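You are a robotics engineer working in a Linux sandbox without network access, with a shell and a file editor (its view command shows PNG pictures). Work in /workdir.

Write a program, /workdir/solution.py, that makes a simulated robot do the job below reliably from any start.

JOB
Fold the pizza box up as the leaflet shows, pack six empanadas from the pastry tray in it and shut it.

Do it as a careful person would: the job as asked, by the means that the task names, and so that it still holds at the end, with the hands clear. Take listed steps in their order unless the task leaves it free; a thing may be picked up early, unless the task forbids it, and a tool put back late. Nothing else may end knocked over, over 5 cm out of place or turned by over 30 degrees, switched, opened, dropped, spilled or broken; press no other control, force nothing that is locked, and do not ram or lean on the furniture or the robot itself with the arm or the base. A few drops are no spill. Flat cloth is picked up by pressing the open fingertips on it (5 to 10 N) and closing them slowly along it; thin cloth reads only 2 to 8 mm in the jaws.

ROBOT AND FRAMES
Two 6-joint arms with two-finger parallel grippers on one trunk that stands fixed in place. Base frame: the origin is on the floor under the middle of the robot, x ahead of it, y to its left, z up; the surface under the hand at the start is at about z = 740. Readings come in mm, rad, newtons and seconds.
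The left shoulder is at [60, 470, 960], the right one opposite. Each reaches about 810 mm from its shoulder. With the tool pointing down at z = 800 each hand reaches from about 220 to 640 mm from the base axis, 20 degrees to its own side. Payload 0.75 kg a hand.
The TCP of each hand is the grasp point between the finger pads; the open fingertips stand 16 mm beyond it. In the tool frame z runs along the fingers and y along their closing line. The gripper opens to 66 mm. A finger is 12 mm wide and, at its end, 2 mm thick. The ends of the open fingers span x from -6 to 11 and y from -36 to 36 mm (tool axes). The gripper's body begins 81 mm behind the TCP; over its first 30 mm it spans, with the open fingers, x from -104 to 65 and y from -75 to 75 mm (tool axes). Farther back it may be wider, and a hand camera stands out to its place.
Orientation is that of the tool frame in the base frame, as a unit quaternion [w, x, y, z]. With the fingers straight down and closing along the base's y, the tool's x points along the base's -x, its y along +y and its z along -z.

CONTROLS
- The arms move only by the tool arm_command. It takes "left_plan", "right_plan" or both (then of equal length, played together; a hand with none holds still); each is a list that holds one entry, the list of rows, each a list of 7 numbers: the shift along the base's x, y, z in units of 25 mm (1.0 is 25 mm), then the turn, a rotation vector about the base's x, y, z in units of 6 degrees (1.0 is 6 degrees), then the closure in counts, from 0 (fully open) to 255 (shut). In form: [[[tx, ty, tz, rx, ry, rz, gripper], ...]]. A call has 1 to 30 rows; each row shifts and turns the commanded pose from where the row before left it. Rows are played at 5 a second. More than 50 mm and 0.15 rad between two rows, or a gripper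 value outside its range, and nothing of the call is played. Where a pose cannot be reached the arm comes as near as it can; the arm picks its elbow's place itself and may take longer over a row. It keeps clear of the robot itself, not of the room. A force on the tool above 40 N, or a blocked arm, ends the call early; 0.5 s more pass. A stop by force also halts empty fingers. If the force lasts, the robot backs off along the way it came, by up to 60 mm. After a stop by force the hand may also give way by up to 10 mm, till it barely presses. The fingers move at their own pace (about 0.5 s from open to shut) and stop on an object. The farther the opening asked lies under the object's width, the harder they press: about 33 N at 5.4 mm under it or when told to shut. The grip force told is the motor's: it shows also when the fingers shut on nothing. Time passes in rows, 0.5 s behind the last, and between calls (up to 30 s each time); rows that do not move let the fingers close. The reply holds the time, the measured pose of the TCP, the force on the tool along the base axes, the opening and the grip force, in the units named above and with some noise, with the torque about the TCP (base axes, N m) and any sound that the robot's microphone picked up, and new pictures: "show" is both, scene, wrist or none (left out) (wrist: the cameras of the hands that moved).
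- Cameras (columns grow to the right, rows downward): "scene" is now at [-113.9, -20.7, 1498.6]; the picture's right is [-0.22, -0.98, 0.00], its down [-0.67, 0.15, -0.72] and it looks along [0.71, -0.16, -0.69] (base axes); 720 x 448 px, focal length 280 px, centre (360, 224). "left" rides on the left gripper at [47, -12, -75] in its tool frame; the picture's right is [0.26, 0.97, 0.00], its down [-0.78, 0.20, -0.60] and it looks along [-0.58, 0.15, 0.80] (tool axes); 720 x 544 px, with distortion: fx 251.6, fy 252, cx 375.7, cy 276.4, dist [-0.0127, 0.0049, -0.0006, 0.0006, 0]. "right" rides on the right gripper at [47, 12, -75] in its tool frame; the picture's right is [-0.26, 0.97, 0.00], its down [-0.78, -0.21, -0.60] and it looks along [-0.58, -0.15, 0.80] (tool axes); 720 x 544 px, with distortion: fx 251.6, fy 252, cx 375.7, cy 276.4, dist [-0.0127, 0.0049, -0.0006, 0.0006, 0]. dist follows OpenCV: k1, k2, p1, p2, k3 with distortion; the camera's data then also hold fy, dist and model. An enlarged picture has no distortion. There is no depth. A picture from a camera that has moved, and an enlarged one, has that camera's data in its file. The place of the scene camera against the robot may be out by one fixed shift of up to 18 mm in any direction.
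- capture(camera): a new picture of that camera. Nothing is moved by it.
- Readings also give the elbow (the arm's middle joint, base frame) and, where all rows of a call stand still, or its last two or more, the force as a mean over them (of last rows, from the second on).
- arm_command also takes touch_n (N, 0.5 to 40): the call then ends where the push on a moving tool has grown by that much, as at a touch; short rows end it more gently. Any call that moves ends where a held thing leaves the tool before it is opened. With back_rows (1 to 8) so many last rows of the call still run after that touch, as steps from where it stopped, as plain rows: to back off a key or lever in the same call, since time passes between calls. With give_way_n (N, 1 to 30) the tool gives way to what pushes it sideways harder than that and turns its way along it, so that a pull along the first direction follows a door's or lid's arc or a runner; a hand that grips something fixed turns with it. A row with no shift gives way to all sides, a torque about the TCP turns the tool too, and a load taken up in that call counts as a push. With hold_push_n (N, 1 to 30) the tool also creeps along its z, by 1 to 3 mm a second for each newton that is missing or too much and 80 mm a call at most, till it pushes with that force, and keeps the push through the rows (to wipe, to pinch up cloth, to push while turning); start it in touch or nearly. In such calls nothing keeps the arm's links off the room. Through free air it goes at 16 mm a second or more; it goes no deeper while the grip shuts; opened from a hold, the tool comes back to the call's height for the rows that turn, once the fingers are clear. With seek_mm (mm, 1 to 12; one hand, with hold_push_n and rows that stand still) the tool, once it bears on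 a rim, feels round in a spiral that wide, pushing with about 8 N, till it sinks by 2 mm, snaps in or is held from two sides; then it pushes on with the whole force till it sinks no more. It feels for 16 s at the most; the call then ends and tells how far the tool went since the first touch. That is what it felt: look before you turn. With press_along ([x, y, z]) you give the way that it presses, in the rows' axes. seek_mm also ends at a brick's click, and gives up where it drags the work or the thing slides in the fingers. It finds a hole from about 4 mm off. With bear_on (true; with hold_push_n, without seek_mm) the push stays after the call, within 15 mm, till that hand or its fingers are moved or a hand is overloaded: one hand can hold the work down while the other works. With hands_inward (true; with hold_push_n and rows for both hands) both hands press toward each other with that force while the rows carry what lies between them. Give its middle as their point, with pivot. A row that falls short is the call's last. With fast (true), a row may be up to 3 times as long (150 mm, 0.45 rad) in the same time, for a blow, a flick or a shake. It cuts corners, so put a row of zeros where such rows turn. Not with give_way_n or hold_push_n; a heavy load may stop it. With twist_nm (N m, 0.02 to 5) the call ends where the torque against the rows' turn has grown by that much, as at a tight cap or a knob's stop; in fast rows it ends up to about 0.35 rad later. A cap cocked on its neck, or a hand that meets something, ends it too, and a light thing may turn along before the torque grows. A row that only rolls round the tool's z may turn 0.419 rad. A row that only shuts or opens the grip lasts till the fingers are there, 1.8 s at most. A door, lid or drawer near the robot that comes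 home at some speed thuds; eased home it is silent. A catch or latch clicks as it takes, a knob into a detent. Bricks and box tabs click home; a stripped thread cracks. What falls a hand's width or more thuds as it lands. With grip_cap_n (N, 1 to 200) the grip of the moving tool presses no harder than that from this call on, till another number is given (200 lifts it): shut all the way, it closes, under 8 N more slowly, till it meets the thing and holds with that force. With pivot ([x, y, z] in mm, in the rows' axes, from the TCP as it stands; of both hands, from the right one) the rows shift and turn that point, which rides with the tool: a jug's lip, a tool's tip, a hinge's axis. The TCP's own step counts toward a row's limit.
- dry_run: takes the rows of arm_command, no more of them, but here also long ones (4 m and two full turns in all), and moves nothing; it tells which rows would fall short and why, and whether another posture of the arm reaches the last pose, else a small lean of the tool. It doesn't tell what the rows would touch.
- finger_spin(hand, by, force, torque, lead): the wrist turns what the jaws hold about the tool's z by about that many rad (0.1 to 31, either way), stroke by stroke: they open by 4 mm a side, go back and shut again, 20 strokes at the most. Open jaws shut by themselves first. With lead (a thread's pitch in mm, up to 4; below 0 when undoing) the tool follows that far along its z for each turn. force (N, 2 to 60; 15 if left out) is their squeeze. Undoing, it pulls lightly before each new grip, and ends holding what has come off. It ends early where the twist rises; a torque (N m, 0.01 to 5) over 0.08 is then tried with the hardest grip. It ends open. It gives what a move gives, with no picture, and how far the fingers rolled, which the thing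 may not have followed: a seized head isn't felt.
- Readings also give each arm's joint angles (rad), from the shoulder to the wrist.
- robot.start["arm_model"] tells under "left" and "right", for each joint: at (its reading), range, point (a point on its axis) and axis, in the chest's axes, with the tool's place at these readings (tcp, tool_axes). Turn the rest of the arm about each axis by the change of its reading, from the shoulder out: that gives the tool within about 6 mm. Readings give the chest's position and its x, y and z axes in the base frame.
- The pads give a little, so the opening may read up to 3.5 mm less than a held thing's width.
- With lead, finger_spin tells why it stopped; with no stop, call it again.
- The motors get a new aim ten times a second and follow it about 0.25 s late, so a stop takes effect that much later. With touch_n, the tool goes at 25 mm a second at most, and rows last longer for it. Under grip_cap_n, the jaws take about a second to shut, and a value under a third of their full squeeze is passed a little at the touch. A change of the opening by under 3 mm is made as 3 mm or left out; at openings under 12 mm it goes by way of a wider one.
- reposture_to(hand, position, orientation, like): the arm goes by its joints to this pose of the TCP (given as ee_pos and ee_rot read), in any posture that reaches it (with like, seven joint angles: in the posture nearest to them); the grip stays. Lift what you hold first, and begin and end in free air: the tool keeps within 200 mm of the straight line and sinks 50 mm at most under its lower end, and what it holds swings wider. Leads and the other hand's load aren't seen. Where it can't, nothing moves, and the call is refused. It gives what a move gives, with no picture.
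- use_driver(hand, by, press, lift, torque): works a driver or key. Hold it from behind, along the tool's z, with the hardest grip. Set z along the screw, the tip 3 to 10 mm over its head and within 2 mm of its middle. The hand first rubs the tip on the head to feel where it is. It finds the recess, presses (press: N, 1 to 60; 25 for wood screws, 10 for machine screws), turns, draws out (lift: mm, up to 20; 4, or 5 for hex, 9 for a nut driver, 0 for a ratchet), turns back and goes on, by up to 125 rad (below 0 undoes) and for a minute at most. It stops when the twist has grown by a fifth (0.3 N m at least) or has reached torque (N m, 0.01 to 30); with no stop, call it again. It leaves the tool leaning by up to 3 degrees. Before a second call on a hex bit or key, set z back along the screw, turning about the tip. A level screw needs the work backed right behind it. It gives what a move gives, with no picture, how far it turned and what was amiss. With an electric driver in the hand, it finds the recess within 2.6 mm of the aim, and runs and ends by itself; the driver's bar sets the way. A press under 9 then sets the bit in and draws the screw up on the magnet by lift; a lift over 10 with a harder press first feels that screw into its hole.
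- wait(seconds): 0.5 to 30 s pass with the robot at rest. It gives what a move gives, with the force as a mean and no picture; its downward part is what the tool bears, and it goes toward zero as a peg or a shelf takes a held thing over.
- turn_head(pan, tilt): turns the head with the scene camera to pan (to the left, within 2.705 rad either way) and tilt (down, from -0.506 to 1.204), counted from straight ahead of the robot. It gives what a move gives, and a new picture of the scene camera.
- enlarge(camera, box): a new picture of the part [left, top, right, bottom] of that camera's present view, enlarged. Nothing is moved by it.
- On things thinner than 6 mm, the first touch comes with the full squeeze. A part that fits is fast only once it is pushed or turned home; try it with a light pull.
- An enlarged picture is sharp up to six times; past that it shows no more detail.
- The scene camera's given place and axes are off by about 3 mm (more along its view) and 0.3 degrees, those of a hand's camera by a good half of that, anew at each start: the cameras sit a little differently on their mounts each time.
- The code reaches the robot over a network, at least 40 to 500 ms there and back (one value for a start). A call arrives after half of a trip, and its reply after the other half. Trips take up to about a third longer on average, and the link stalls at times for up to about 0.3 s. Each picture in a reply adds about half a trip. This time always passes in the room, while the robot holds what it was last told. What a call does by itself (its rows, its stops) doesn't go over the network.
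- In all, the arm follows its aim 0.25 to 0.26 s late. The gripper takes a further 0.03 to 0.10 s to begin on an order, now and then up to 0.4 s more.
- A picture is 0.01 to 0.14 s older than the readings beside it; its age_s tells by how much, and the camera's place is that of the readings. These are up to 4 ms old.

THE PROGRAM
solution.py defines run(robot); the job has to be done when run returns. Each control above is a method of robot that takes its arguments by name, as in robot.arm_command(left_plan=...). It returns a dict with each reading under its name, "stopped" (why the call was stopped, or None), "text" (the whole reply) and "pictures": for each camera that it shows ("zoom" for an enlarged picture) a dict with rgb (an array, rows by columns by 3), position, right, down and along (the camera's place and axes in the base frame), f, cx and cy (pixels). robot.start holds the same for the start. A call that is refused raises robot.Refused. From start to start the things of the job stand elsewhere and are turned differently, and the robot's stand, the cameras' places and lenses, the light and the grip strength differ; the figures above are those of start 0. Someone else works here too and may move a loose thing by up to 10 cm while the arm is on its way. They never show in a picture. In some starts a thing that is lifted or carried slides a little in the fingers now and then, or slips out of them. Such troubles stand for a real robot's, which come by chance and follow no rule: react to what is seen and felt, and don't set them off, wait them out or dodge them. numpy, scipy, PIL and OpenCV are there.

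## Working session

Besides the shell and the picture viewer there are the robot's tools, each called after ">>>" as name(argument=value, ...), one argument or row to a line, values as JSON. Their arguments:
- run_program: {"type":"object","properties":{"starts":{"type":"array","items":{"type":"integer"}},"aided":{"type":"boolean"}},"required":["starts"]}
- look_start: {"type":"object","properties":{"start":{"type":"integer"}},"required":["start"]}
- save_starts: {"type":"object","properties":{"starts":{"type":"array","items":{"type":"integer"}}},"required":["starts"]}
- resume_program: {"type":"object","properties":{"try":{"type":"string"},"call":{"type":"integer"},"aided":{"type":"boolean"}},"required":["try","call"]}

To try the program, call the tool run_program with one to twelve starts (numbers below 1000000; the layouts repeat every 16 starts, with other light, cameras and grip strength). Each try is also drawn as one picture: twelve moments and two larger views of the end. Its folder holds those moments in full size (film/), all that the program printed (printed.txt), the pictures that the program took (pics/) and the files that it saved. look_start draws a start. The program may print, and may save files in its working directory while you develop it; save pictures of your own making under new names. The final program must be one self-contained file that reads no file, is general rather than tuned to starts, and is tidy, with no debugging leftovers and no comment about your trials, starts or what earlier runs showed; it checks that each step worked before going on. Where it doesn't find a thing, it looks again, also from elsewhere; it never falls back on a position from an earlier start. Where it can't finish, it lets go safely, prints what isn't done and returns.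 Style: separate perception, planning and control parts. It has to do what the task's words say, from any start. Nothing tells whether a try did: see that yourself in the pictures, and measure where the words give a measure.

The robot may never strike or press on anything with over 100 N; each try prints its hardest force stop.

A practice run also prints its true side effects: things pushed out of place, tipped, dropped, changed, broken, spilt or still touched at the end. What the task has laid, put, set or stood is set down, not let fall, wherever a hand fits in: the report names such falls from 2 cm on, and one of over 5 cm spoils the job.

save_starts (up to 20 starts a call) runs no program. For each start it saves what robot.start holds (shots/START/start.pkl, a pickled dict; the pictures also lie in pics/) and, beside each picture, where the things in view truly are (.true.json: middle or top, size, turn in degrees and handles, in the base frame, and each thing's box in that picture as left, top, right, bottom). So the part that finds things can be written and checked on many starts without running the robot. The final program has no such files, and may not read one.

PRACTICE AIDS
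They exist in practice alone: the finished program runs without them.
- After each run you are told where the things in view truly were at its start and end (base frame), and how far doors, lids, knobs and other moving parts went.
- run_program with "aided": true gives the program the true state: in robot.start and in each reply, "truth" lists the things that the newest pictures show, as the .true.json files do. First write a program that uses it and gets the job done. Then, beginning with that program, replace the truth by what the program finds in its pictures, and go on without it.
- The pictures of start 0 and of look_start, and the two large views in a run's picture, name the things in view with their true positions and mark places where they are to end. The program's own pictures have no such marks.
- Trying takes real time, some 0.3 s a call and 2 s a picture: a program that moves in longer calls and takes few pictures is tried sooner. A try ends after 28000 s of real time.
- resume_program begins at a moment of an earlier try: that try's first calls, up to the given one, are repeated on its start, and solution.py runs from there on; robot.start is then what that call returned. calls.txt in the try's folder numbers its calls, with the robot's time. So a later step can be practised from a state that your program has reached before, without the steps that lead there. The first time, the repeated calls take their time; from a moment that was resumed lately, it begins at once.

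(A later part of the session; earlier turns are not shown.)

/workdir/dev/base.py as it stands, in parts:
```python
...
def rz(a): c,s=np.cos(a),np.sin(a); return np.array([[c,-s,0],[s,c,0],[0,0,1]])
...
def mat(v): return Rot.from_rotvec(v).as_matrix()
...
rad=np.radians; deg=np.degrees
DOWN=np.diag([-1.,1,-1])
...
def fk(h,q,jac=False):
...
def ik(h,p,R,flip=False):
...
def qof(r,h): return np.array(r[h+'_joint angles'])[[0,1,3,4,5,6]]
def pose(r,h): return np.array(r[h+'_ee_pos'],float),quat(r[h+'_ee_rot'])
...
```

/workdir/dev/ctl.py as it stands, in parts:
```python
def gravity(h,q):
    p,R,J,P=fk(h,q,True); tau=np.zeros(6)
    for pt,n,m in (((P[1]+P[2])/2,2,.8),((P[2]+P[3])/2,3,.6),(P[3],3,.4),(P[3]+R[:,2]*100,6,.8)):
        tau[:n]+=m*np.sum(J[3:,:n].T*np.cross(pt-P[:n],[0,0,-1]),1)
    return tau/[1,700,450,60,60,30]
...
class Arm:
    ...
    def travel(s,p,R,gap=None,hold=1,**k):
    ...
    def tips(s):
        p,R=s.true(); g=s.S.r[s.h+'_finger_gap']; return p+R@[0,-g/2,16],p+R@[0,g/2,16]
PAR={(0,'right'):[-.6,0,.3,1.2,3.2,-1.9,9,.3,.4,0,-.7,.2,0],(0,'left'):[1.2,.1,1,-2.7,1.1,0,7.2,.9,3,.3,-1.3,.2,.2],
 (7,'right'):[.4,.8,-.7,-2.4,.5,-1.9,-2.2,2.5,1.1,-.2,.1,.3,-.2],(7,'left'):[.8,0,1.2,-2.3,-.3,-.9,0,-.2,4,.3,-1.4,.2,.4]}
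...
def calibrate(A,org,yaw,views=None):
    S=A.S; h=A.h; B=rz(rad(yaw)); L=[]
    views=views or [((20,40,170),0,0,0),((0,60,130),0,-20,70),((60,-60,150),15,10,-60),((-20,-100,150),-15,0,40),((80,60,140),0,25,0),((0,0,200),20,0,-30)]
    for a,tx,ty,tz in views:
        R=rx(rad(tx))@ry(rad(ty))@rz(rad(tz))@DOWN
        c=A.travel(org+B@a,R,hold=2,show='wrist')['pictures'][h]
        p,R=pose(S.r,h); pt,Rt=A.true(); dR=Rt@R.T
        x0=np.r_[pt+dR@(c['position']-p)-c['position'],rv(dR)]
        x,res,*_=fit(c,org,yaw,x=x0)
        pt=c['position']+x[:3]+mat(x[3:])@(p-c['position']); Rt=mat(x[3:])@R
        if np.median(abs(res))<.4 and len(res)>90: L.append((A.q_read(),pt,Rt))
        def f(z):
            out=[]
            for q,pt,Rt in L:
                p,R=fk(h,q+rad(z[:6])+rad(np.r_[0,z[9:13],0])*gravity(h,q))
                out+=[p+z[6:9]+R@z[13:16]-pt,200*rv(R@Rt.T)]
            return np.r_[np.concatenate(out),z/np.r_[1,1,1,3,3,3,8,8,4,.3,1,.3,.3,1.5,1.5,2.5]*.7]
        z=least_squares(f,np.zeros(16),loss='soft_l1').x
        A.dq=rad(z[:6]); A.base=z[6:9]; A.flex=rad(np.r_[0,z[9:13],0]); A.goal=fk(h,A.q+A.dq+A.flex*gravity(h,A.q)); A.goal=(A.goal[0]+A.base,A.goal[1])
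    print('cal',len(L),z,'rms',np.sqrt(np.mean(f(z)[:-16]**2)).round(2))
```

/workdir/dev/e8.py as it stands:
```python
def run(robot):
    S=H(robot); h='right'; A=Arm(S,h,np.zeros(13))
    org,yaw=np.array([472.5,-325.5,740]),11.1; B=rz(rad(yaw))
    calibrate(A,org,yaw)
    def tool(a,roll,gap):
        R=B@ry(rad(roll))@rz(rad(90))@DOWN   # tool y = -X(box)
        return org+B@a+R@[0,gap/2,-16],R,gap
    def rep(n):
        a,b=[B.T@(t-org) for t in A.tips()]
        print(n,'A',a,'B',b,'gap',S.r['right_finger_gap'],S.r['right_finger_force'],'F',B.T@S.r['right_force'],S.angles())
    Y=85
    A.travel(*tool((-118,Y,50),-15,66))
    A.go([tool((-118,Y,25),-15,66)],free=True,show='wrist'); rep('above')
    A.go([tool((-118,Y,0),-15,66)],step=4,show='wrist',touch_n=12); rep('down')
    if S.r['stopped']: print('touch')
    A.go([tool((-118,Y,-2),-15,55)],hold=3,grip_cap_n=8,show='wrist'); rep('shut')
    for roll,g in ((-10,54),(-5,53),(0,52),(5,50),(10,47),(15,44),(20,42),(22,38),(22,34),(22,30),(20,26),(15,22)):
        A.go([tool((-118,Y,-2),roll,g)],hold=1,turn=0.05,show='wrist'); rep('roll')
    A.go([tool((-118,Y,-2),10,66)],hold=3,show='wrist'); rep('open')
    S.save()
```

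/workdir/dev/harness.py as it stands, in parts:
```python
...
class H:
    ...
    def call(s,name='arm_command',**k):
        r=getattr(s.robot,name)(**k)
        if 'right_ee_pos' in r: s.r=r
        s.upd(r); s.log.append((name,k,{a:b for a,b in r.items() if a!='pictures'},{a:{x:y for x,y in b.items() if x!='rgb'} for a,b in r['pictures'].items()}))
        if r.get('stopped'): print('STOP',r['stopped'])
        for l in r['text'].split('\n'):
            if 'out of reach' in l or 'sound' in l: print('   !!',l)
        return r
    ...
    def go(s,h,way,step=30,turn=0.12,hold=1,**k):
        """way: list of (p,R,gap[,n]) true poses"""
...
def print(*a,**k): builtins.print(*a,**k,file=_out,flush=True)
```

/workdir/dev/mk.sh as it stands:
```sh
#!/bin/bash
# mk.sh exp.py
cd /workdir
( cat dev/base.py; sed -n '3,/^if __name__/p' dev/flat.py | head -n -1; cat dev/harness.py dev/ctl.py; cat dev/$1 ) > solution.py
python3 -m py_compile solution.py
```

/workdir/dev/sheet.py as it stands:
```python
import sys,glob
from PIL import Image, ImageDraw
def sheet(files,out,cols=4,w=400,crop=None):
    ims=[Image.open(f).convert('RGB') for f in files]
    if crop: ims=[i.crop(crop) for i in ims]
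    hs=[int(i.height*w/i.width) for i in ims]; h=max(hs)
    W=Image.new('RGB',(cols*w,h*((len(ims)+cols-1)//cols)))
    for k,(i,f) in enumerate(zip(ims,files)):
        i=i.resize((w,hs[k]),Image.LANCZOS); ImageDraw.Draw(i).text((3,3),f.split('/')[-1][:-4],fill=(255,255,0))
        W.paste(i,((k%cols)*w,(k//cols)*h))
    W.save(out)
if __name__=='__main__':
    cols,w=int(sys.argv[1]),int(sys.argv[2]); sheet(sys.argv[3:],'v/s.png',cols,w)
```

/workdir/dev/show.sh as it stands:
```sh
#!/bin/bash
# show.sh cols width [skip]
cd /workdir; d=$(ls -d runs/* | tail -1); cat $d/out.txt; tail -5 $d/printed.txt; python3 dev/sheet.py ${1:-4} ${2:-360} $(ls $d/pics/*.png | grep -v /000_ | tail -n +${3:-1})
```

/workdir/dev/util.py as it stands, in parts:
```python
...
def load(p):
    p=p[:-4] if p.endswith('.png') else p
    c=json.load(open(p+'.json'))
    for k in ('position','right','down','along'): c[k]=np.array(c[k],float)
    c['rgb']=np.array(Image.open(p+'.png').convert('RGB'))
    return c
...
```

>>> run_program(
  starts=[4],
  aided=true,
)

```text
start 4: the program crashed; ended at 16 s after 4 calls; force stops 0; side effects: none; picture: runs/016_start4/film.png
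truly, at the start (base frame, mm): pizza box middle [473.0, -325.0, 741.0], turned -169.0 degrees; empanada middle [582.0, 160.0, 758.0], turned -93.0 degrees; pizza box inside top [473.0, -327.0, 743.0], turned -169.0 degrees; empanada middle [500.0, 168.0, 758.0], turned -97.0 degrees; empanada middle [406.0, 60.0, 758.0], turned -98.0 degrees; empanada middle [489.0, 52.0, 758.0], turned -92.0 degrees; empanada middle [571.0, 44.0, 758.0], turned -99.0 degrees; empanada middle [417.0, 176.0, 758.0], turned -91.0 degrees; pizza box wall top middle [440.0, -164.0, 741.0], turned to -0.0 degrees (shut 90.0, open 0.0); pizza box inner wall middle [435.0, -138.0, 741.0], turned to 0.0 degrees (shut 90.0, open 0.0); pizza box front wall middle [446.0, -192.0, 741.0], turned to -0.0 degrees (shut 90.0, open 0.0); pizza box right front ear middle [298.0, -220.0, 741.0], turned to 0.0 degrees (shut 90.0, open 0.0); pastry tray middle [495.0, 110.0, 746.0], turned -95.0 degrees; pizza box right side middle [324.0, -355.0, 741.0], turned to 0.0 degrees (shut 90.0, open 0.0); pizza box left front ear middle [594.0, -161.0, 741.0], turned to 0.0 degrees (shut 90.0, open 0.0); pizza box left side middle [621.0, -296.0, 741.0], turned to 0.0 degrees (shut 90.0, open 0.0)
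truly, at the end (base frame, mm): pizza box middle [473.0, -325.0, 741.0], turned -169.0 degrees; empanada middle [582.0, 160.0, 758.0], turned -93.0 degrees; pizza box inside top [473.0, -327.0, 743.0], turned -169.0 degrees; empanada middle [500.0, 168.0, 758.0], turned -97.0 degrees; empanada middle [406.0, 60.0, 758.0], turned -98.0 degrees; empanada middle [489.0, 52.0, 758.0], turned -92.0 degrees; empanada middle [571.0, 44.0, 758.0], turned -99.0 degrees; empanada middle [417.0, 176.0, 758.0], turned -91.0 degrees; pizza box back wall middle [499.0, -459.0, 741.0], turned to -0.0 degrees (shut 90.0, open 0.0); pizza box right back ear middle [351.0, -488.0, 741.0], turned to 0.0 degrees (shut 90.0, open 0.0); pizza box right side middle [324.0, -355.0, 741.0], turned to 0.0 degrees (shut 90.0, open 0.0); pizza box lid middle [525.0, -587.0, 741.0], turned to 0.0 degrees (shut 90.0, open 0.0); pizza box left back ear middle [647.0, -429.0, 741.0], turned to 0.0 degrees (shut 90.0, open 0.0); pizza box left side middle [621.0, -296.0, 741.0], turned to 0.0 degrees (shut 90.0, open 0.0); pizza box right lid wing middle [387.0, -618.0, 741.0], turned to 0.0 degrees (shut 90.0, open 0.0); pizza box left lid wing middle [664.0, -563.0, 741.0], turned to 0.0 degrees (shut 90.0, open 0.0)
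truly, parts that move: pizza box wall top turns from 90 (shut) to 0 (open) degrees: -0 at the start, -0 to -0 on the way, -0 at the end; pizza box inner wall turns from 90 (shut) to 0 (open) degrees: 0 at the start, 0 to 0 on the way, 0 at the end; pizza box front wall turns from 90 (shut) to 0 (open) degrees: -0 at the start, -0 to -0 on the way, -0 at the end; pizza box right front ear turns from 90 (shut) to 0 (open) degrees: 0 at the start, 0 to 0 on the way, 0 at the end; pizza box right side turns from 90 (shut) to 0 (open) degrees: 0 at the start, 0 to 0 on the way, 0 at the end; pizza box left front ear turns from 90 (shut) to 0 (open) degrees: 0 at the start, 0 to 0 on the way, 0 at the end; pizza box left side turns from 90 (shut) to 0 (open) degrees: 0 at the start, 0 to 0 on the way, 0 at the end; pizza box back wall turns from 90 (shut) to 0 (open) degrees: -0 at the start, -0 to -0 on the way, -0 at the end
Traceback (most recent call last):
  File "solution.py", line 255, in run
    calibrate(A,org,yaw)
    ~~~~~~~~~^^^^^^^^^^^
  File "solution.py", line 237, in calibrate
    c=A.travel(org+B@a,R,hold=2,show='wrist')['pictures'][h]
      ~~~~~~~~^^^^^^^^^^^^^^^^^^^^^^^^^^^^^^^
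  File "solution.py", line 208, in travel
    q0=s.joints(*s.goal); q1=s.joints(p,R); gap=s.gap if gap is None else gap; n=2
                             ~~~~~~~~^^^^^
  File "solution.py", line 175, in joints
    if q is None or (q<QMIN+.04).any() or (q>QMAX-.04).any(): raise RuntimeError(f'out of reach {p} {q}')
                                                              ^^^^^^^^^^^^^^^^^^^^^^^^^^^^^^^^^^^^^^^^^^^
RuntimeError: out of reach [ 539.45 -251.22  880.  ] None
```

```bash
cd /workdir; bash dev/show.sh 4 360 7
```

```text
                             ~~~~~~~~^^^^^
  File "solution.py", line 175, in joints
    if q is None or (q<QMIN+.04).any() or (q>QMAX-.04).any(): raise RuntimeError(f'out of reach {p} {q}')
                                                              ^^^^^^^^^^^^^^^^^^^^^^^^^^^^^^^^^^^^^^^^^^^
RuntimeError: out of reach [ 539.45 -251.22  880.  ] NoneTraceback (most recent call last):
  File "/workdir/dev/sheet.py", line 13, in <module>
    cols,w=int(sys.argv[1]),int(sys.argv[2]); sheet(sys.argv[3:],'v/s.png',cols,w)
                                              ~~~~~^^^^^^^^^^^^^^^^^^^^^^^^^^^^^^^
  File "/workdir/dev/sheet.py", line 6, in sheet
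    hs=[int(i.height*w/i.width) for i in ims]; h=max(hs)
                                                 ~~~^^^^
ValueError: max() iterable argument is empty
```

View /workdir/v/s.png

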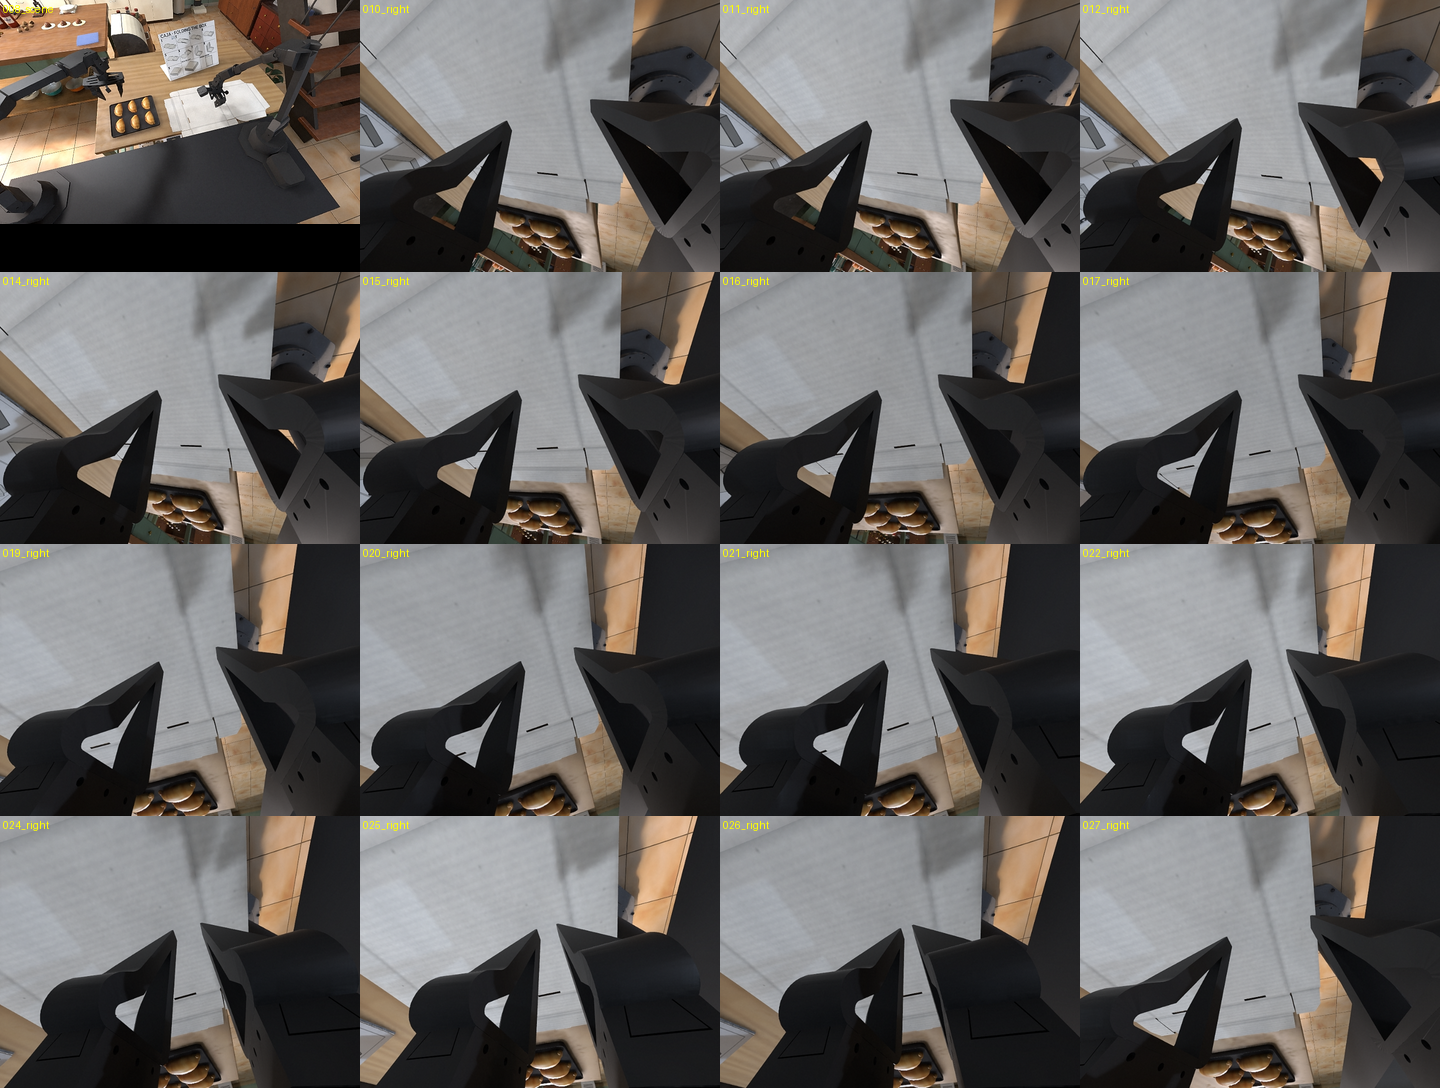

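```bash
cd /workdir; sed -i 's/((80,60,140),0,25,0)/((-80,60,140),0,20,0)/; s/((0,0,200),20,0,-30)/((-40,0,200),20,-10,-30)/' dev/ctl.py; bash dev/mk.sh e8.py
```

```text
(no output)
```

>>> run_program(
  starts=[4],
  aided=true,
)

```text
start 4: the program ran to its end; ended at 47 s after 23 calls; force stops 0; side effects: emp box right side is still touched; picture: runs/017_start4/film.png
truly, at the start (base frame, mm): pizza box middle [473.0, -325.0, 741.0], turned -169.0 degrees; empanada middle [582.0, 160.0, 758.0], turned -93.0 degrees; pizza box inside top [473.0, -327.0, 743.0], turned -169.0 degrees; empanada middle [500.0, 168.0, 758.0], turned -97.0 degrees; empanada middle [406.0, 60.0, 758.0], turned -98.0 degrees; empanada middle [489.0, 52.0, 758.0], turned -92.0 degrees; empanada middle [571.0, 44.0, 758.0], turned -99.0 degrees; empanada middle [417.0, 176.0, 758.0], turned -91.0 degrees; pizza box wall top middle [440.0, -164.0, 741.0], turned to -0.0 degrees (shut 90.0, open 0.0); pizza box inner wall middle [435.0, -138.0, 741.0], turned to 0.0 degrees (shut 90.0, open 0.0); pizza box front wall middle [446.0, -192.0, 741.0], turned to -0.0 degrees (shut 90.0, open 0.0); pizza box right front ear middle [298.0, -220.0, 741.0], turned to 0.0 degrees (shut 90.0, open 0.0); pastry tray middle [495.0, 110.0, 746.0], turned -95.0 degrees; pizza box right side middle [324.0, -355.0, 741.0], turned to 0.0 degrees (shut 90.0, open 0.0); pizza box left front ear middle [594.0, -161.0, 741.0], turned to 0.0 degrees (shut 90.0, open 0.0); pizza box left side middle [621.0, -296.0, 741.0], turned to 0.0 degrees (shut 90.0, open 0.0)
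truly, at the end (base frame, mm): pizza box middle [488.0, -324.0, 741.0], turned -169.0 degrees; empanada middle [582.0, 160.0, 758.0], turned -93.0 degrees; pizza box inside top [489.0, -326.0, 743.0], turned -169.0 degrees; empanada middle [500.0, 168.0, 758.0], turned -97.0 degrees; empanada middle [406.0, 60.0, 758.0], turned -98.0 degrees; empanada middle [489.0, 52.0, 758.0], turned -92.0 degrees; empanada middle [571.0, 44.0, 758.0], turned -99.0 degrees; empanada middle [417.0, 176.0, 758.0], turned -91.0 degrees; pizza box right front ear middle [314.0, -219.0, 748.0], turned to 0.0 degrees (shut 90.0, open 0.0); pizza box right side middle [341.0, -354.0, 748.0], turned to 16.0 degrees (shut 90.0, open 0.0); pizza box front wall middle [461.0, -190.0, 742.0], turned to 0.1 degrees (shut 90.0, open 0.0); pizza box wall top middle [456.0, -163.0, 742.0], turned to 0.0 degrees (shut 90.0, open 0.0); pizza box inner wall middle [450.0, -136.0, 742.0], turned to 0.0 degrees (shut 90.0, open 0.0); pizza box right back ear middle [368.0, -487.0, 748.0], turned to 0.0 degrees (shut 90.0, open 0.0); pizza box back wall middle [515.0, -458.0, 741.0], turned to 0.0 degrees (shut 90.0, open 0.0); pastry tray middle [495.0, 110.0, 746.0], turned -95.0 degrees
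truly, parts that move: pizza box wall top turns from 90 (shut) to 0 (open) degrees: -0 at the start, -0 to -0 on the way, 0 at the end; pizza box inner wall turns from 90 (shut) to 0 (open) degrees: 0 at the start, 0 to 0 on the way, 0 at the end; pizza box front wall turns from 90 (shut) to 0 (open) degrees: -0 at the start, -0 to 0.1 on the way, 0.1 at the end; pizza box right front ear turns from 90 (shut) to 0 (open) degrees: 0 at the start, 0 to 0 on the way, 0 at the end; pizza box right side turns from 90 (shut) to 0 (open) degrees: 0 at the start, 0 to 36.7 on the way, 16 at the end; pizza box left front ear turns from 90 (shut) to 0 (open) degrees: 0 at the start, 0 to 0 on the way, 0 at the end; pizza box left side turns from 90 (shut) to 0 (open) degrees: 0 at the start, 0 to 0 on the way, 0 at the end; pizza box back wall turns from 90 (shut) to 0 (open) degrees: -0 at the start, -0 to -0 on the way, 0 at the end
```

```bash
cd /workdir; bash dev/show.sh 4 360 7
```

```text
cal 6 [-1.23  0.03  0.09  3.64 -2.1   3.75 -7.52 -1.93  0.11  0.04 -0.13  0.15 -0.17 -1.85 -2.35  0.26] rms 0.7
above A [-120.89   84.17   22.31] B [-184.72   84.03    5.93] gap 65.9 0.1 F [-0.69  0.13  2.5 ]  box[473.0, -325.0, 741.0],-169.0,t0
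down A [-114.43   88.82    2.96] B [-177.87   89.07  -14.86] gap 65.9 0.0 F [-2.04 -1.03  2.8 ]  box[473.0, -325.0, 741.0],-169.0,t0
shut A [-113.43   87.68    1.52] B [-168.35   87.86  -13.73] gap 57.0 5.7 F [-3.38  1.48  7.7 ] rs=1.0 box[475.0, -326.0, 741.0],-169.0,t0
roll A [-113.09   88.38    1.8 ] B [-166.43   88.51   -8.39] gap 54.3 0.5 F [-2.86 -2.09  2.2 ] rs=3.0 box[479.0, -325.0, 742.0],-169.0,t0
roll A [-111.91   89.11    1.95] B [-165.64   89.52   -3.38] gap 54.0 0.7 F [-3.86 -0.98  3.5 ] rs=8.7 box[480.0, -324.0, 741.0],-169.0,t0
roll A [-112.53   89.54    1.96] B [-164.63   89.78    1.25] gap 52.1 3.5 F [-3.94 -1.88  2.7 ] rs=14.3 box[480.0, -324.0, 742.0],-169.0,t0
roll A [-113.41   89.19    2.91] B [-163.49   89.34    6.39] gap 50.2 4.1 F [-4.67 -0.41  2.4 ] rs=19.3 box[482.0, -324.0, 742.0],-169.0,t0
roll A [-113.06   88.98    2.12] B [-160.55   89.16    9.7 ] gap 48.1 3.1 F [-5.15 -1.84  3.2 ] rs=24.8 box[484.0, -325.0, 741.0],-169.0,t0
roll A [-113.63   89.29    2.48] B [-157.03   89.43   13.58] gap 44.8 6.6 F [-6.42 -2.1   5.  ] rs=29.7 box[486.0, -325.0, 741.0],-170.0,t0
roll A [-113.11   89.07    2.46] B [-155.45   89.12   17.11] gap 44.8 6.7 F [-7.97 -2.21  7.  ] rs=34.3 box[486.0, -325.0, 741.0],-170.0,t0
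roll A [-111.63   89.53    2.71] B [-153.37   89.67   18.99] gap 44.8 6.3 F [-6.32 -2.63  8.9 ] rs=36.6 box[487.0, -324.0, 741.0],-170.0,t0
roll A [-110.21   89.88    2.69] B [-151.94   90.15   19.  ] gap 44.8 6.4 F [-7.92 -0.89  9.1 ] rs=36.6 box[488.0, -324.0, 741.0],-170.0,t0
roll A [-108.94   89.92    2.78] B [-150.69   90.22   19.04] gap 44.8 6.4 F [-7.86 -1.62  9.3 ] rs=36.7 box[490.0, -324.0, 741.0],-170.0,t0
roll A [-106.51   89.18    2.44] B [-148.62   89.32   17.16] gap 44.6 6.1 F [1.6  1.93 3.4 ] rs=34.7 box[493.0, -324.0, 741.0],-170.0,t0
roll A [-103.44   88.57    2.27] B [-146.62   88.85   13.42] gap 44.6 6.8 F [2.37 2.19 3.1 ] rs=30.0 box[496.0, -324.0, 741.0],-170.0,t0
open A [-113.84   86.89    2.27] B [-178.54   87.11   13.13] gap 65.6 0.3 F [ 5.27  0.9  -0.6 ] rs=16.0 box[488.0, -324.0, 741.0],-169.0,t0
```

```bash
cd /workdir; ls runs | tail -3; bash dev/show.sh 4 360 7 | tail -3
```

```text
015_start1
016_start4
017_start4
roll A [-106.51   89.18    2.44] B [-148.62   89.32   17.16] gap 44.6 6.1 F [1.6  1.93 3.4 ] rs=34.7 box[493.0, -324.0, 741.0],-170.0,t0
roll A [-103.44   88.57    2.27] B [-146.62   88.85   13.42] gap 44.6 6.8 F [2.37 2.19 3.1 ] rs=30.0 box[496.0, -324.0, 741.0],-170.0,t0
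open A [-113.84   86.89    2.27] B [-178.54   87.11   13.13] gap 65.6 0.3 F [ 5.27  0.9  -0.6 ] rs=16.0 box[488.0, -324.0, 741.0],-169.0,t0
```

View /workdir/v/s.png

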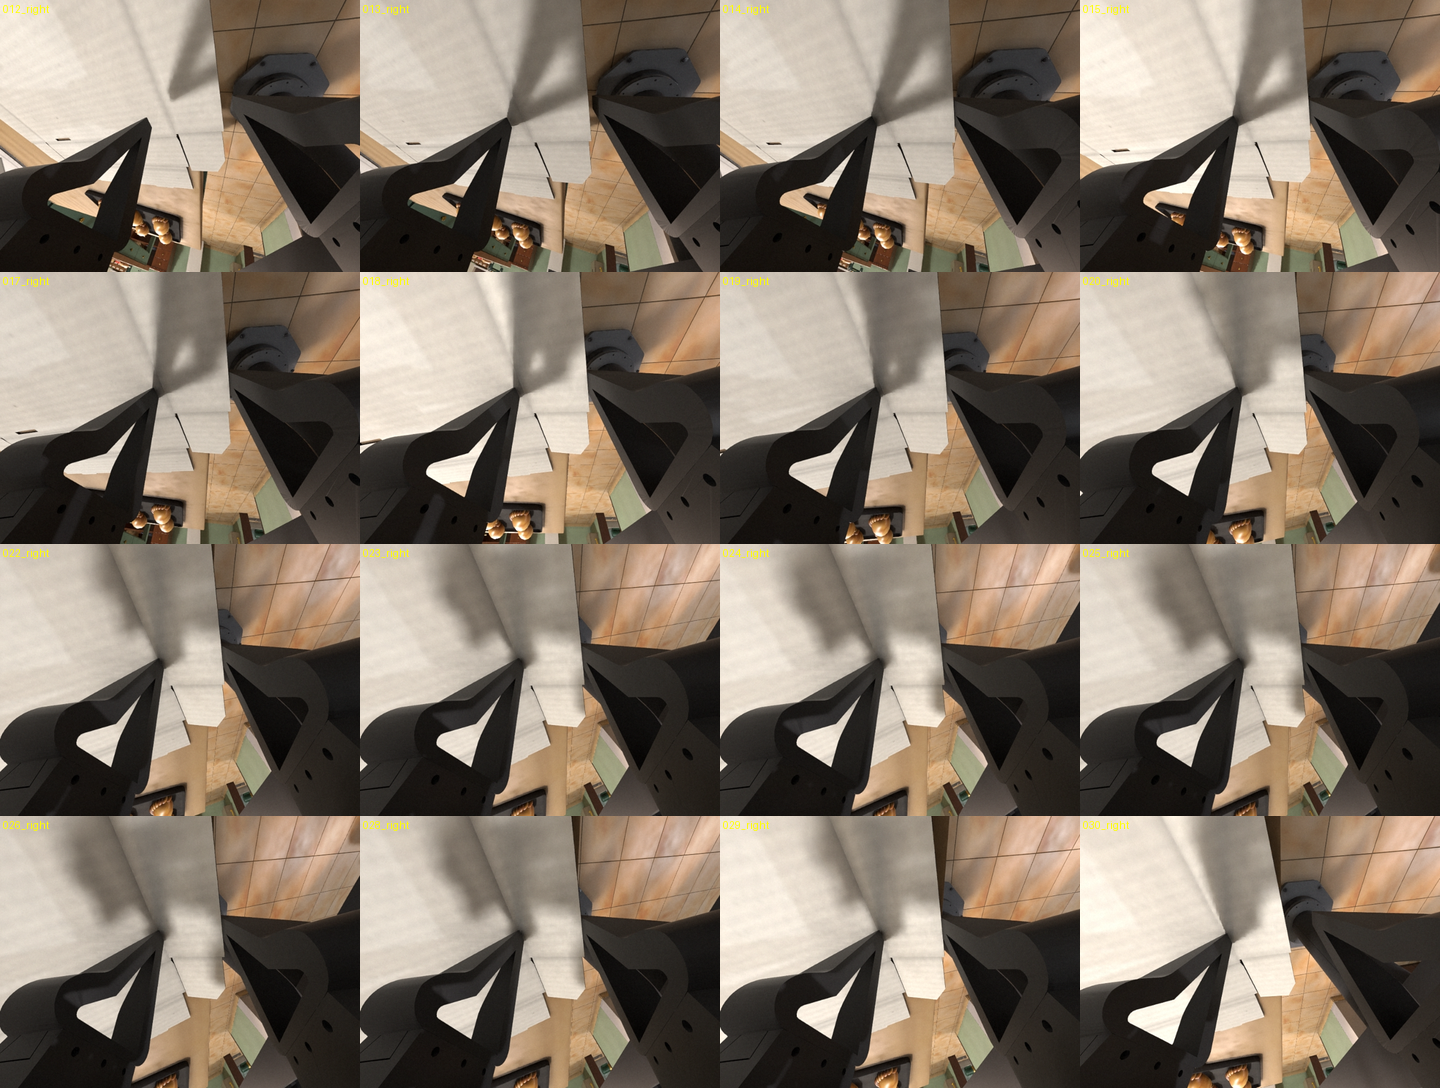

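```bash
cd /workdir; cat > dev/k1.py <<'E'
import sys; sys.path.insert(0,'dev')
from base import *
exec(open('dev/ctl.py').read().split('class Arm')[0])
import glob
for f in ['runs/017_start4','runs/008_start0','runs/009_start0','runs/010_start0','runs/011_start1']:
    try: L=pickle.load(open(f+'/log.pkl','rb'))
    except Exception as e: print(f,e); continue
    h='right'; cmd=None; D=[]
    st=pickle.load(open(f'shots/{f.split("start")[1]}/start.pkl','rb'))
    p,R=pose(st,h); cmd=[p+[0,0,8.5],DOWN.copy()]
    for n,k,r,_ in L:
        if n!='arm_command' or 'right_plan' not in k: continue
        if r['stopped'] or 'hold_push_n' in k: break
        for row in k['right_plan'][0]:
            cmd[0]=cmd[0]+25*np.array(row[:3]); cmd[1]=mat(rad(6)*np.array(row[3:6]))@cmd[1]
        q=qof(r,h); p,R,J,P=fk(h,q,True); qc=ik(h,*cmd)
        tau=J[:3].T@np.array(r[h+'_force'])/1000+J[3:].T@np.array(r[h+'_ft_torque'])
        D.append(np.r_[q-qc,tau,gravity(h,q)])
    D=np.array(D); out=[]
    for j in range(6):
        X=np.c_[D[:,j],D[:,12+j],np.ones(len(D))]; x=np.linalg.lstsq(X,D[:,6+j],rcond=None)[0]
        out.append(f"k={x[0]:.0f} g={x[1]:.1f} c={x[2]:.2f} r={np.std(D[:,6+j]-X@x):.2f}/{np.std(D[:,6+j]):.2f}")
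    print(f,len(D),' | '.join(out))
E
python3 dev/k1.py
```

```text
runs/017_start4 23 k=18 g=0.0 c=0.22 r=0.34/0.35 | k=12 g=0.1 c=-1.02 r=0.80/0.82 | k=161 g=-2.9 c=1.72 r=0.85/1.40 | k=4 g=-0.5 c=-0.06 r=0.14/0.15 | k=-49 g=-2.6 c=-0.04 r=0.59/0.86 | k=-0 g=0.0 c=0.01 r=0.04/0.04
runs/008_start0 15 k=-4 g=0.0 c=-0.11 r=0.21/0.21 | k=97 g=-4.8 c=1.34 r=0.82/1.78 | k=147 g=-7.8 c=3.58 r=0.72/1.24 | k=18 g=-4.4 c=-0.17 r=0.12/0.13 | k=-13 g=0.8 c=0.60 r=0.73/0.75 | k=1 g=0.0 c=0.05 r=0.03/0.03
runs/009_start0 9 k=14 g=0.0 c=-0.01 r=0.20/0.21 | k=93 g=-3.9 c=0.13 r=1.36/2.08 | k=168 g=-7.4 c=3.34 r=0.50/1.34 | k=-4 g=-0.2 c=0.01 r=0.07/0.08 | k=139 g=-1.6 c=-1.61 r=1.05/1.24 | k=2 g=0.0 c=0.05 r=0.02/0.04
runs/010_start0 28 k=48 g=0.0 c=0.31 r=0.24/0.30 | k=96 g=-5.3 c=1.71 r=0.94/2.22 | k=107 g=-8.5 c=4.38 r=0.50/1.20 | k=5 g=-2.7 c=-0.06 r=0.07/0.07 | k=30 g=-1.4 c=0.28 r=1.01/1.02 | k=1 g=0.0 c=0.02 r=0.05/0.05
runs/011_start1 7 k=51 g=0.0 c=0.14 r=0.16/0.19 | k=76 g=3.6 c=-5.57 r=0.48/1.83 | k=84 g=-4.5 c=3.03 r=0.96/1.20 | k=21 g=-4.7 c=-0.12 r=0.08/0.14 | k=23 g=-10.3 c=-0.85 r=0.31/0.59 | k=1 g=0.0 c=0.04 r=0.01/0.02
```

```bash
cd /workdir; cat > dev/e9.py <<'E'
def run(robot):
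    S=H(robot); h='right'; A=Arm(S,h,PAR[0,h]); D=[]
    def rec(n):
        r=S.r; q=qof(r,h); p,R,J,P=fk(h,q,True); F=np.array(r.get(h+'_mean force',r[h+'_force'])); T=np.array(r[h+'_ft_torque'])
        tau=J[:3].T@F/1000+J[3:].T@T; qc=ik(h,*A.cmd); qr=ik(h,*pose(r,h))
        D.append((n,qc,qr,tau,F,T,A.tips(),gravity(h,q)))
        print(n,'dq',deg(qr-qc),'tau',tau,'F',F,'tip',A.tips()[0]-[0,0,740])
    for P,gap in (([330,-300,756.],0),([560,-330,756.],0)):
        P=np.array(P); R=rz(rad(90))@DOWN
        A.travel(P+[0,0,40],R,gap); A.go([(P+[0,0,10],R,gap)],free=True,hold=3); rec('air')
        for z in (3,0,-3,-6,-9):
            A.go([(P+[0,0,z],R,gap)],hold=3); rec(f'z{z}')
        S.call('wait',seconds=3); rec('wait')
        Q=P+[0,0,-9]
        for d in ([6,0,0],[0,0,0],[-6,0,0],[0,0,0],[0,6,0],[0,12,0],[0,0,0],[0,-12,0],[0,0,0]):
            A.go([(Q+d,R,gap)],hold=3); rec(f'd{d}')
        for z in (-6,-3,0,3,10):
            A.go([(P+[0,0,z],R,gap)],hold=3); rec(f'z{z}')
        A.go([(P+[0,0,40],R,gap)])
    pickle.dump(D,open('k.pkl','wb'))
E
bash dev/mk.sh e9.py
```

```text
(no output)
```

>>> run_program(
  starts=[0],
  aided=true,
)

```text
start 0: the program ran to its end; ended at 73 s after 46 calls; force stops 1, the hardest at 48 N; side effects: none; picture: runs/018_start0/film.png
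truly, at the start (base frame, mm): pizza box middle [445.0, -273.0, 741.0], turned -159.0 degrees; empanada middle [450.0, 221.0, 758.0], turned -95.0 degrees; pizza box inside top [445.0, -274.0, 743.0], turned -159.0 degrees; empanada middle [360.0, 110.0, 758.0], turned -96.0 degrees; empanada middle [443.0, 105.0, 758.0], turned -90.0 degrees; empanada middle [367.0, 226.0, 758.0], turned -89.0 degrees; empanada middle [526.0, 100.0, 758.0], turned -97.0 degrees; empanada middle [533.0, 216.0, 758.0], turned -91.0 degrees; pastry tray middle [447.0, 163.0, 746.0], turned -93.0 degrees; pizza box right front ear middle [254.0, -200.0, 741.0], turned to 0.0 degrees (shut 90.0, open 0.0); pizza box inner wall middle [375.0, -95.0, 741.0], turned to 0.0 degrees (shut 90.0, open 0.0); pizza box wall top middle [385.0, -120.0, 741.0], turned to -0.0 degrees (shut 90.0, open 0.0); pizza box front wall middle [395.0, -146.0, 741.0], turned to -0.0 degrees (shut 90.0, open 0.0); pizza box right side middle [304.0, -328.0, 741.0], turned to 0.0 degrees (shut 90.0, open 0.0); pizza box left front ear middle [535.0, -90.0, 741.0], turned to 0.0 degrees (shut 90.0, open 0.0)
truly, at the end (base frame, mm): pizza box middle [458.0, -269.0, 742.0], turned -159.0 degrees; empanada middle [450.0, 221.0, 758.0], turned -95.0 degrees; pizza box inside top [458.0, -270.0, 743.0], turned -159.0 degrees; empanada middle [360.0, 110.0, 758.0], turned -96.0 degrees; empanada middle [443.0, 105.0, 758.0], turned -90.0 degrees; empanada middle [367.0, 226.0, 758.0], turned -89.0 degrees; empanada middle [526.0, 100.0, 758.0], turned -97.0 degrees; empanada middle [533.0, 216.0, 758.0], turned -91.0 degrees; pizza box left back ear middle [647.0, -343.0, 742.0], turned to 0.0 degrees (shut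 90.0, open 0.0); pizza box back wall middle [506.0, -396.0, 741.0], turned to -0.0 degrees (shut 90.0, open 0.0); pizza box left side middle [599.0, -216.0, 742.0], turned to 0.0 degrees (shut 90.0, open 0.0); pizza box left lid wing middle [685.0, -472.0, 742.0], turned to 0.0 degrees (shut 90.0, open 0.0); pizza box lid middle [552.0, -519.0, 741.0], turned to 0.0 degrees (shut 90.0, open 0.0); pizza box right back ear middle [364.0, -449.0, 742.0], turned to 0.0 degrees (shut 90.0, open 0.0); pizza box front wall middle [410.0, -141.0, 742.0], turned to 0.0 degrees (shut 90.0, open 0.0); pizza box left front ear middle [551.0, -87.0, 742.0], turned to 0.0 degrees (shut 90.0, open 0.0)
truly, parts that move: pizza box right front ear turns from 90 (shut) to 0 (open) degrees: 0 at the start, 0 to 0 on the way, 0 at the end; pizza box inner wall turns from 90 (shut) to 0 (open) degrees: 0 at the start, 0 to 0 on the way, -0 at the end; pizza box wall top turns from 90 (shut) to 0 (open) degrees: -0 at the start, -0 to -0 on the way, -0 at the end; pizza box front wall turns from 90 (shut) to 0 (open) degrees: -0 at the start, -0 to -0 on the way, 0 at the end; pizza box right side turns from 90 (shut) to 0 (open) degrees: 0 at the start, 0 to 0 on the way, 0 at the end; pizza box left front ear turns from 90 (shut) to 0 (open) degrees: 0 at the start, 0 to 0 on the way, 0 at the end; pizza box right back ear turns from 90 (shut) to 0 (open) degrees: 0 at the start, 0 to 0 on the way, 0 at the end; pizza box back wall turns from 90 (shut) to 0 (open) degrees: -0 at the start, -0 to -0 on the way, -0 at the end
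```

```bash
cd /workdir; cat $(ls -d runs/* | tail -1)/out.txt
```

```text
air dq [ 0.22  0.77  0.08 -1.08 -0.76  1.04] tau [ 0.1  -0.66 -0.46 -0.01 -0.   -0.01] F [0.31 0.52 2.12] tip [ 329.52 -300.87    6.49]
z3 dq [ 0.15  0.64  0.09 -0.9  -0.41  1.06] tau [ 0.03 -0.94 -0.14  0.07  0.27  0.05] F [-0.69 -0.16  3.87] tip [ 329.36 -300.38    3.76]
z0 dq [ 0.15  0.15  0.07 -0.92  0.17  1.08] tau [-0.1  -3.73 -0.15 -0.05  1.03  0.02] F [-3.42 -2.51 15.28] tip [ 329.74 -300.27    3.65]
z-3 dq [ 0.18 -0.42  0.26 -1.16  0.52  1.32] tau [-0.15 -4.99  0.68 -0.04  1.82  0.05] F [-6.69 -4.73 21.89] tip [ 329.92 -300.36    3.57]
z-6 dq [ 0.17 -0.93  0.36 -1.19  1.07  1.34] tau [-0.29 -6.66  1.82 -0.12  2.92  0.04] F [-10.81  -7.91  30.82] tip [ 330.17 -300.27    3.39]
STOP stopped in row 3 (right hand): the force on the tool passed its limit at 48 N (the readings are from after the stop); the commanded pose is now the measured one
z-9 dq [0. 0. 0. 0. 0. 0.] tau [-0.28 -9.57  1.34 -0.08  2.8  -0.02] F [-13.89 -10.21  39.66] tip [ 332.33 -299.22    3.93]
wait dq [-0.01 -0.01  0.03 -0.   -0.02 -0.  ] tau [-0.03 -0.    0.07 -0.03 -0.06 -0.02] F [-0.25 -0.33 -0.19] tip [ 332.23 -299.31    3.93]
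d[6, 0, 0] dq [ 0.2  -2.22  0.73  0.21  1.    0.4 ] tau [ 0.05 -6.22  1.16  0.09  2.33  0.13] F [-9.8  -5.62 27.08] tip [ 339.79 -296.64    3.3 ]
d[0, 0, 0] dq [-0.51 -0.25 -0.48 -0.24  0.3  -0.13] tau [-1.14 -4.69 -1.96 -0.3   0.18  0.05] F [ 1.12 -3.11 15.54] tip [ 339.73 -296.15    3.67]
d[-6, 0, 0] dq [-0.24 -0.22 -0.68 -0.81 -0.03  0.33] tau [-1.29 -3.89 -3.76 -0.39 -1.05 -0.01] F [ 6.5 -0.4  9.1] tip [ 335.58 -294.03    3.72]
d[0, 0, 0] dq [ 0.38 -2.18  0.5   0.07  0.2   0.22] tau [ 0.48 -6.18  0.87  0.07  1.85  0.01] F [-10.    -4.79  25.78] tip [ 336.05 -294.28    3.47]
d[0, 6, 0] dq [-0.5  -2.1   0.42 -0.64  0.39  0.14] tau [-1.37 -6.47  1.15 -0.45  2.21 -0.01] F [ -7.66 -10.04  27.46] tip [ 338.05 -291.88    3.4 ]
d[0, 12, 0] dq [-0.75 -2.16  0.54 -0.73  0.24  0.21] tau [-2.1  -6.    0.66 -0.61  1.76  0.03] F [ -4.96 -10.78  24.26] tip [ 338.83 -287.25    3.64]
d[0, 0, 0] dq [ 0.72 -0.22 -0.61  0.42 -0.13  0.  ] tau [ 1.33 -4.02 -3.98  0.34 -1.13  0.03] F [2.42 6.56 9.21] tip [ 338.54 -289.7     3.86]
d[0, -12, 0] dq [ 0.71 -0.33 -0.57  0.56  0.01 -0.12] tau [ 1.2  -3.85 -3.87  0.24 -1.11 -0.02] F [2.78 5.99 8.94] tip [ 338.43 -302.09    3.95]
d[0, 0, 0] dq [-0.9  -2.32  0.74 -0.61  0.03  0.05] tau [-2.24 -5.73  0.61 -0.69  1.63 -0.02] F [ -4.49 -10.93  23.57] tip [ 338.81 -300.05    3.66]
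z-6 dq [-0.28  0.11  0.48 -0.16 -0.4  -0.05] tau [-0.77 -0.82  0.13 -0.24  0.23 -0.02] F [-0.02 -2.87  3.34] tip [ 336.63 -296.46    3.79]
z-3 dq [-0.26  0.66  0.29  0.07 -0.76 -0.32] tau [-0.26 -0.13 -0.71 -0.13 -0.43 -0.03] F [ 1.82  0.15 -0.97] tip [ 336.1  -296.25    3.9 ]
z0 dq [-0.08  1.17  0.24 -0.13 -0.29  0.03] tau [-0.15  0.9   0.41 -0.01 -0.07  0.01] F [ 0.19 -0.44 -3.11] tip [ 332.14 -297.98    3.97]
z3 dq [-0.07  1.17  0.15 -0.11 -0.28  0.02] tau [-0.02  0.62 -0.38  0.02 -0.45  0.02] F [ 1.44  0.96 -3.42] tip [ 332.19 -297.82    6.9 ]
z10 dq [-0.08  1.15 -0.   -0.05 -0.15 -0.05] tau [-0.15  0.5  -0.58 -0.03 -0.53  0.01] F [ 2.08  0.84 -3.26] tip [ 332.7  -297.47   14.32]
air dq [-0.06  0.12  0.12  0.36 -0.27 -0.29] tau [-0.06 -0.72 -0.23  0.02  0.05  0.04] F [-0.61 -0.21  1.51] tip [ 559.59 -331.26    8.99]
z3 dq [-0.07  0.11 -0.26  0.2   0.03 -0.21] tau [ 0.12 -0.83 -0.56  0.06 -0.03  0.01] F [0.72 0.47 1.57] tip [ 561.51 -330.19    4.79]
z0 dq [-0.09 -0.2  -0.22  0.26  0.25 -0.19] tau [-0.27 -2.71 -1.23 -0.04  0.15  0.03] F [-0.04 -0.49  5.61] tip [ 562.11 -330.09    4.66]
z-3 dq [-0.08 -0.58 -0.05  0.28  0.28 -0.35] tau [-0.07 -4.64 -1.28 -0.11  0.85 -0.02] F [-3.34 -1.12 10.75] tip [ 562.91 -329.78    4.61]
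z-6 dq [-0.06 -0.96  0.16  0.22  0.41 -0.3 ] tau [-0.25 -5.11 -1.08 -0.12  1.17 -0.01] F [-4.83 -1.89 12.31] tip [ 563.4  -329.68    4.59]
z-9 dq [-0.02 -1.11 -0.04  0.09  0.85 -0.03] tau [-0.2  -5.85 -0.07 -0.11  2.09 -0.04] F [-10.21  -3.42  15.54] tip [ 564.64 -329.38    4.49]
wait dq [-0.07 -1.09 -0.1   0.28  0.85 -0.19] tau [-0.11 -5.87 -0.31 -0.08  2.03 -0.03] F [-9.05 -2.86 15.47] tip [ 564.95 -329.18    4.56]
d[6, 0, 0] dq [ 0.1  -0.92  0.06  0.24  0.42 -0.16] tau [ 0.18 -4.69  0.34  0.06  1.94 -0.01] F [-10.31  -2.64  12.82] tip [ 571.9  -327.37    4.62]
d[0, 0, 0] dq [-0.24  1.52 -0.47  0.17 -0.22 -0.51] tau [-0.33 -2.81 -3.42 -0.17 -1.48 -0.03] F [7.77 1.54 2.59] tip [ 568.07 -327.      4.93]
d[-6, 0, 0] dq [-0.19  1.3  -0.15  0.13 -0.33 -0.42] tau [-0.41 -2.51 -3.41 -0.21 -1.54 -0.04] F [8.21 1.54 1.9 ] tip [ 561.1  -326.91    5.03]
d[0, 0, 0] dq [ 0.21 -1.25  0.71  0.33 -0.36 -0.09] tau [ 0.28 -4.65  0.46  0.09  1.95  0.01] F [-10.51  -2.5   12.95] tip [ 565.47 -326.22    4.48]
d[0, 6, 0] dq [-0.63 -1.32  0.87  0.05 -0.55 -0.66] tau [-1.24 -4.76  0.24 -0.45  1.83 -0.04] F [-9.11 -5.22 12.89] tip [ 566.72 -325.28    4.49]
d[0, 12, 0] dq [-0.9  -1.18  0.61 -0.12 -0.47 -0.68] tau [-2.08 -4.57 -0.08 -0.66  1.53 -0.  ] F [-7.19 -6.27 11.87] tip [ 568.37 -321.85    4.48]
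d[0, 0, 0] dq [ 0.41  1.49 -0.49  0.22 -0.    0.01] tau [ 0.71 -2.54 -3.15  0.14 -1.4  -0.03] F [6.64 3.32 2.24] tip [ 566.74 -324.23    5.24]
d[0, -12, 0] dq [ 0.4   1.32 -0.19  0.67 -0.15 -0.09] tau [ 1.16 -2.33 -2.95  0.29 -1.26 -0.02] F [6.19 3.97 2.09] tip [ 565.75 -335.43    5.2 ]
d[0, 0, 0] dq [-0.84 -1.    0.17 -0.13  0.22 -0.61] tau [-1.54 -4.82  0.03 -0.47  1.73  0.02] F [-8.32 -5.3  12.79] tip [ 567.85 -333.66    4.62]
z-6 dq [-0.31  1.93 -0.04  0.16  0.01 -0.41] tau [-0.4  -0.28 -0.46 -0.16 -0.23 -0.02] F [ 1.42 -0.41  0.08] tip [ 566.17 -328.13    5.31]
z-3 dq [-0.29  2.28 -0.18  0.16 -0.31 -0.39] tau [-0.13  0.32 -0.84 -0.11 -0.73 -0.05] F [ 3.81  0.75 -2.07] tip [ 566.17 -328.03    5.31]
z0 dq [-0.25  2.57 -0.21  0.15 -0.66 -0.34] tau [-0.17  0.05 -1.73 -0.11 -1.39 -0.06] F [ 6.31  1.38 -2.84] tip [ 565.86 -327.74    5.41]
z3 dq [-0.19  2.63 -0.32  0.15 -0.65 -0.28] tau [-0.05  0.03 -1.74 -0.08 -1.41 -0.04] F [ 6.25  1.63 -2.79] tip [ 565.86 -327.15    8.25]
z10 dq [-0.16  2.54 -0.28  0.16 -0.59 -0.27] tau [ 0.13  0.22 -1.61  0.02 -1.36  0.01] F [ 6.08  2.04 -2.97] tip [ 565.71 -326.91   15.94]
```

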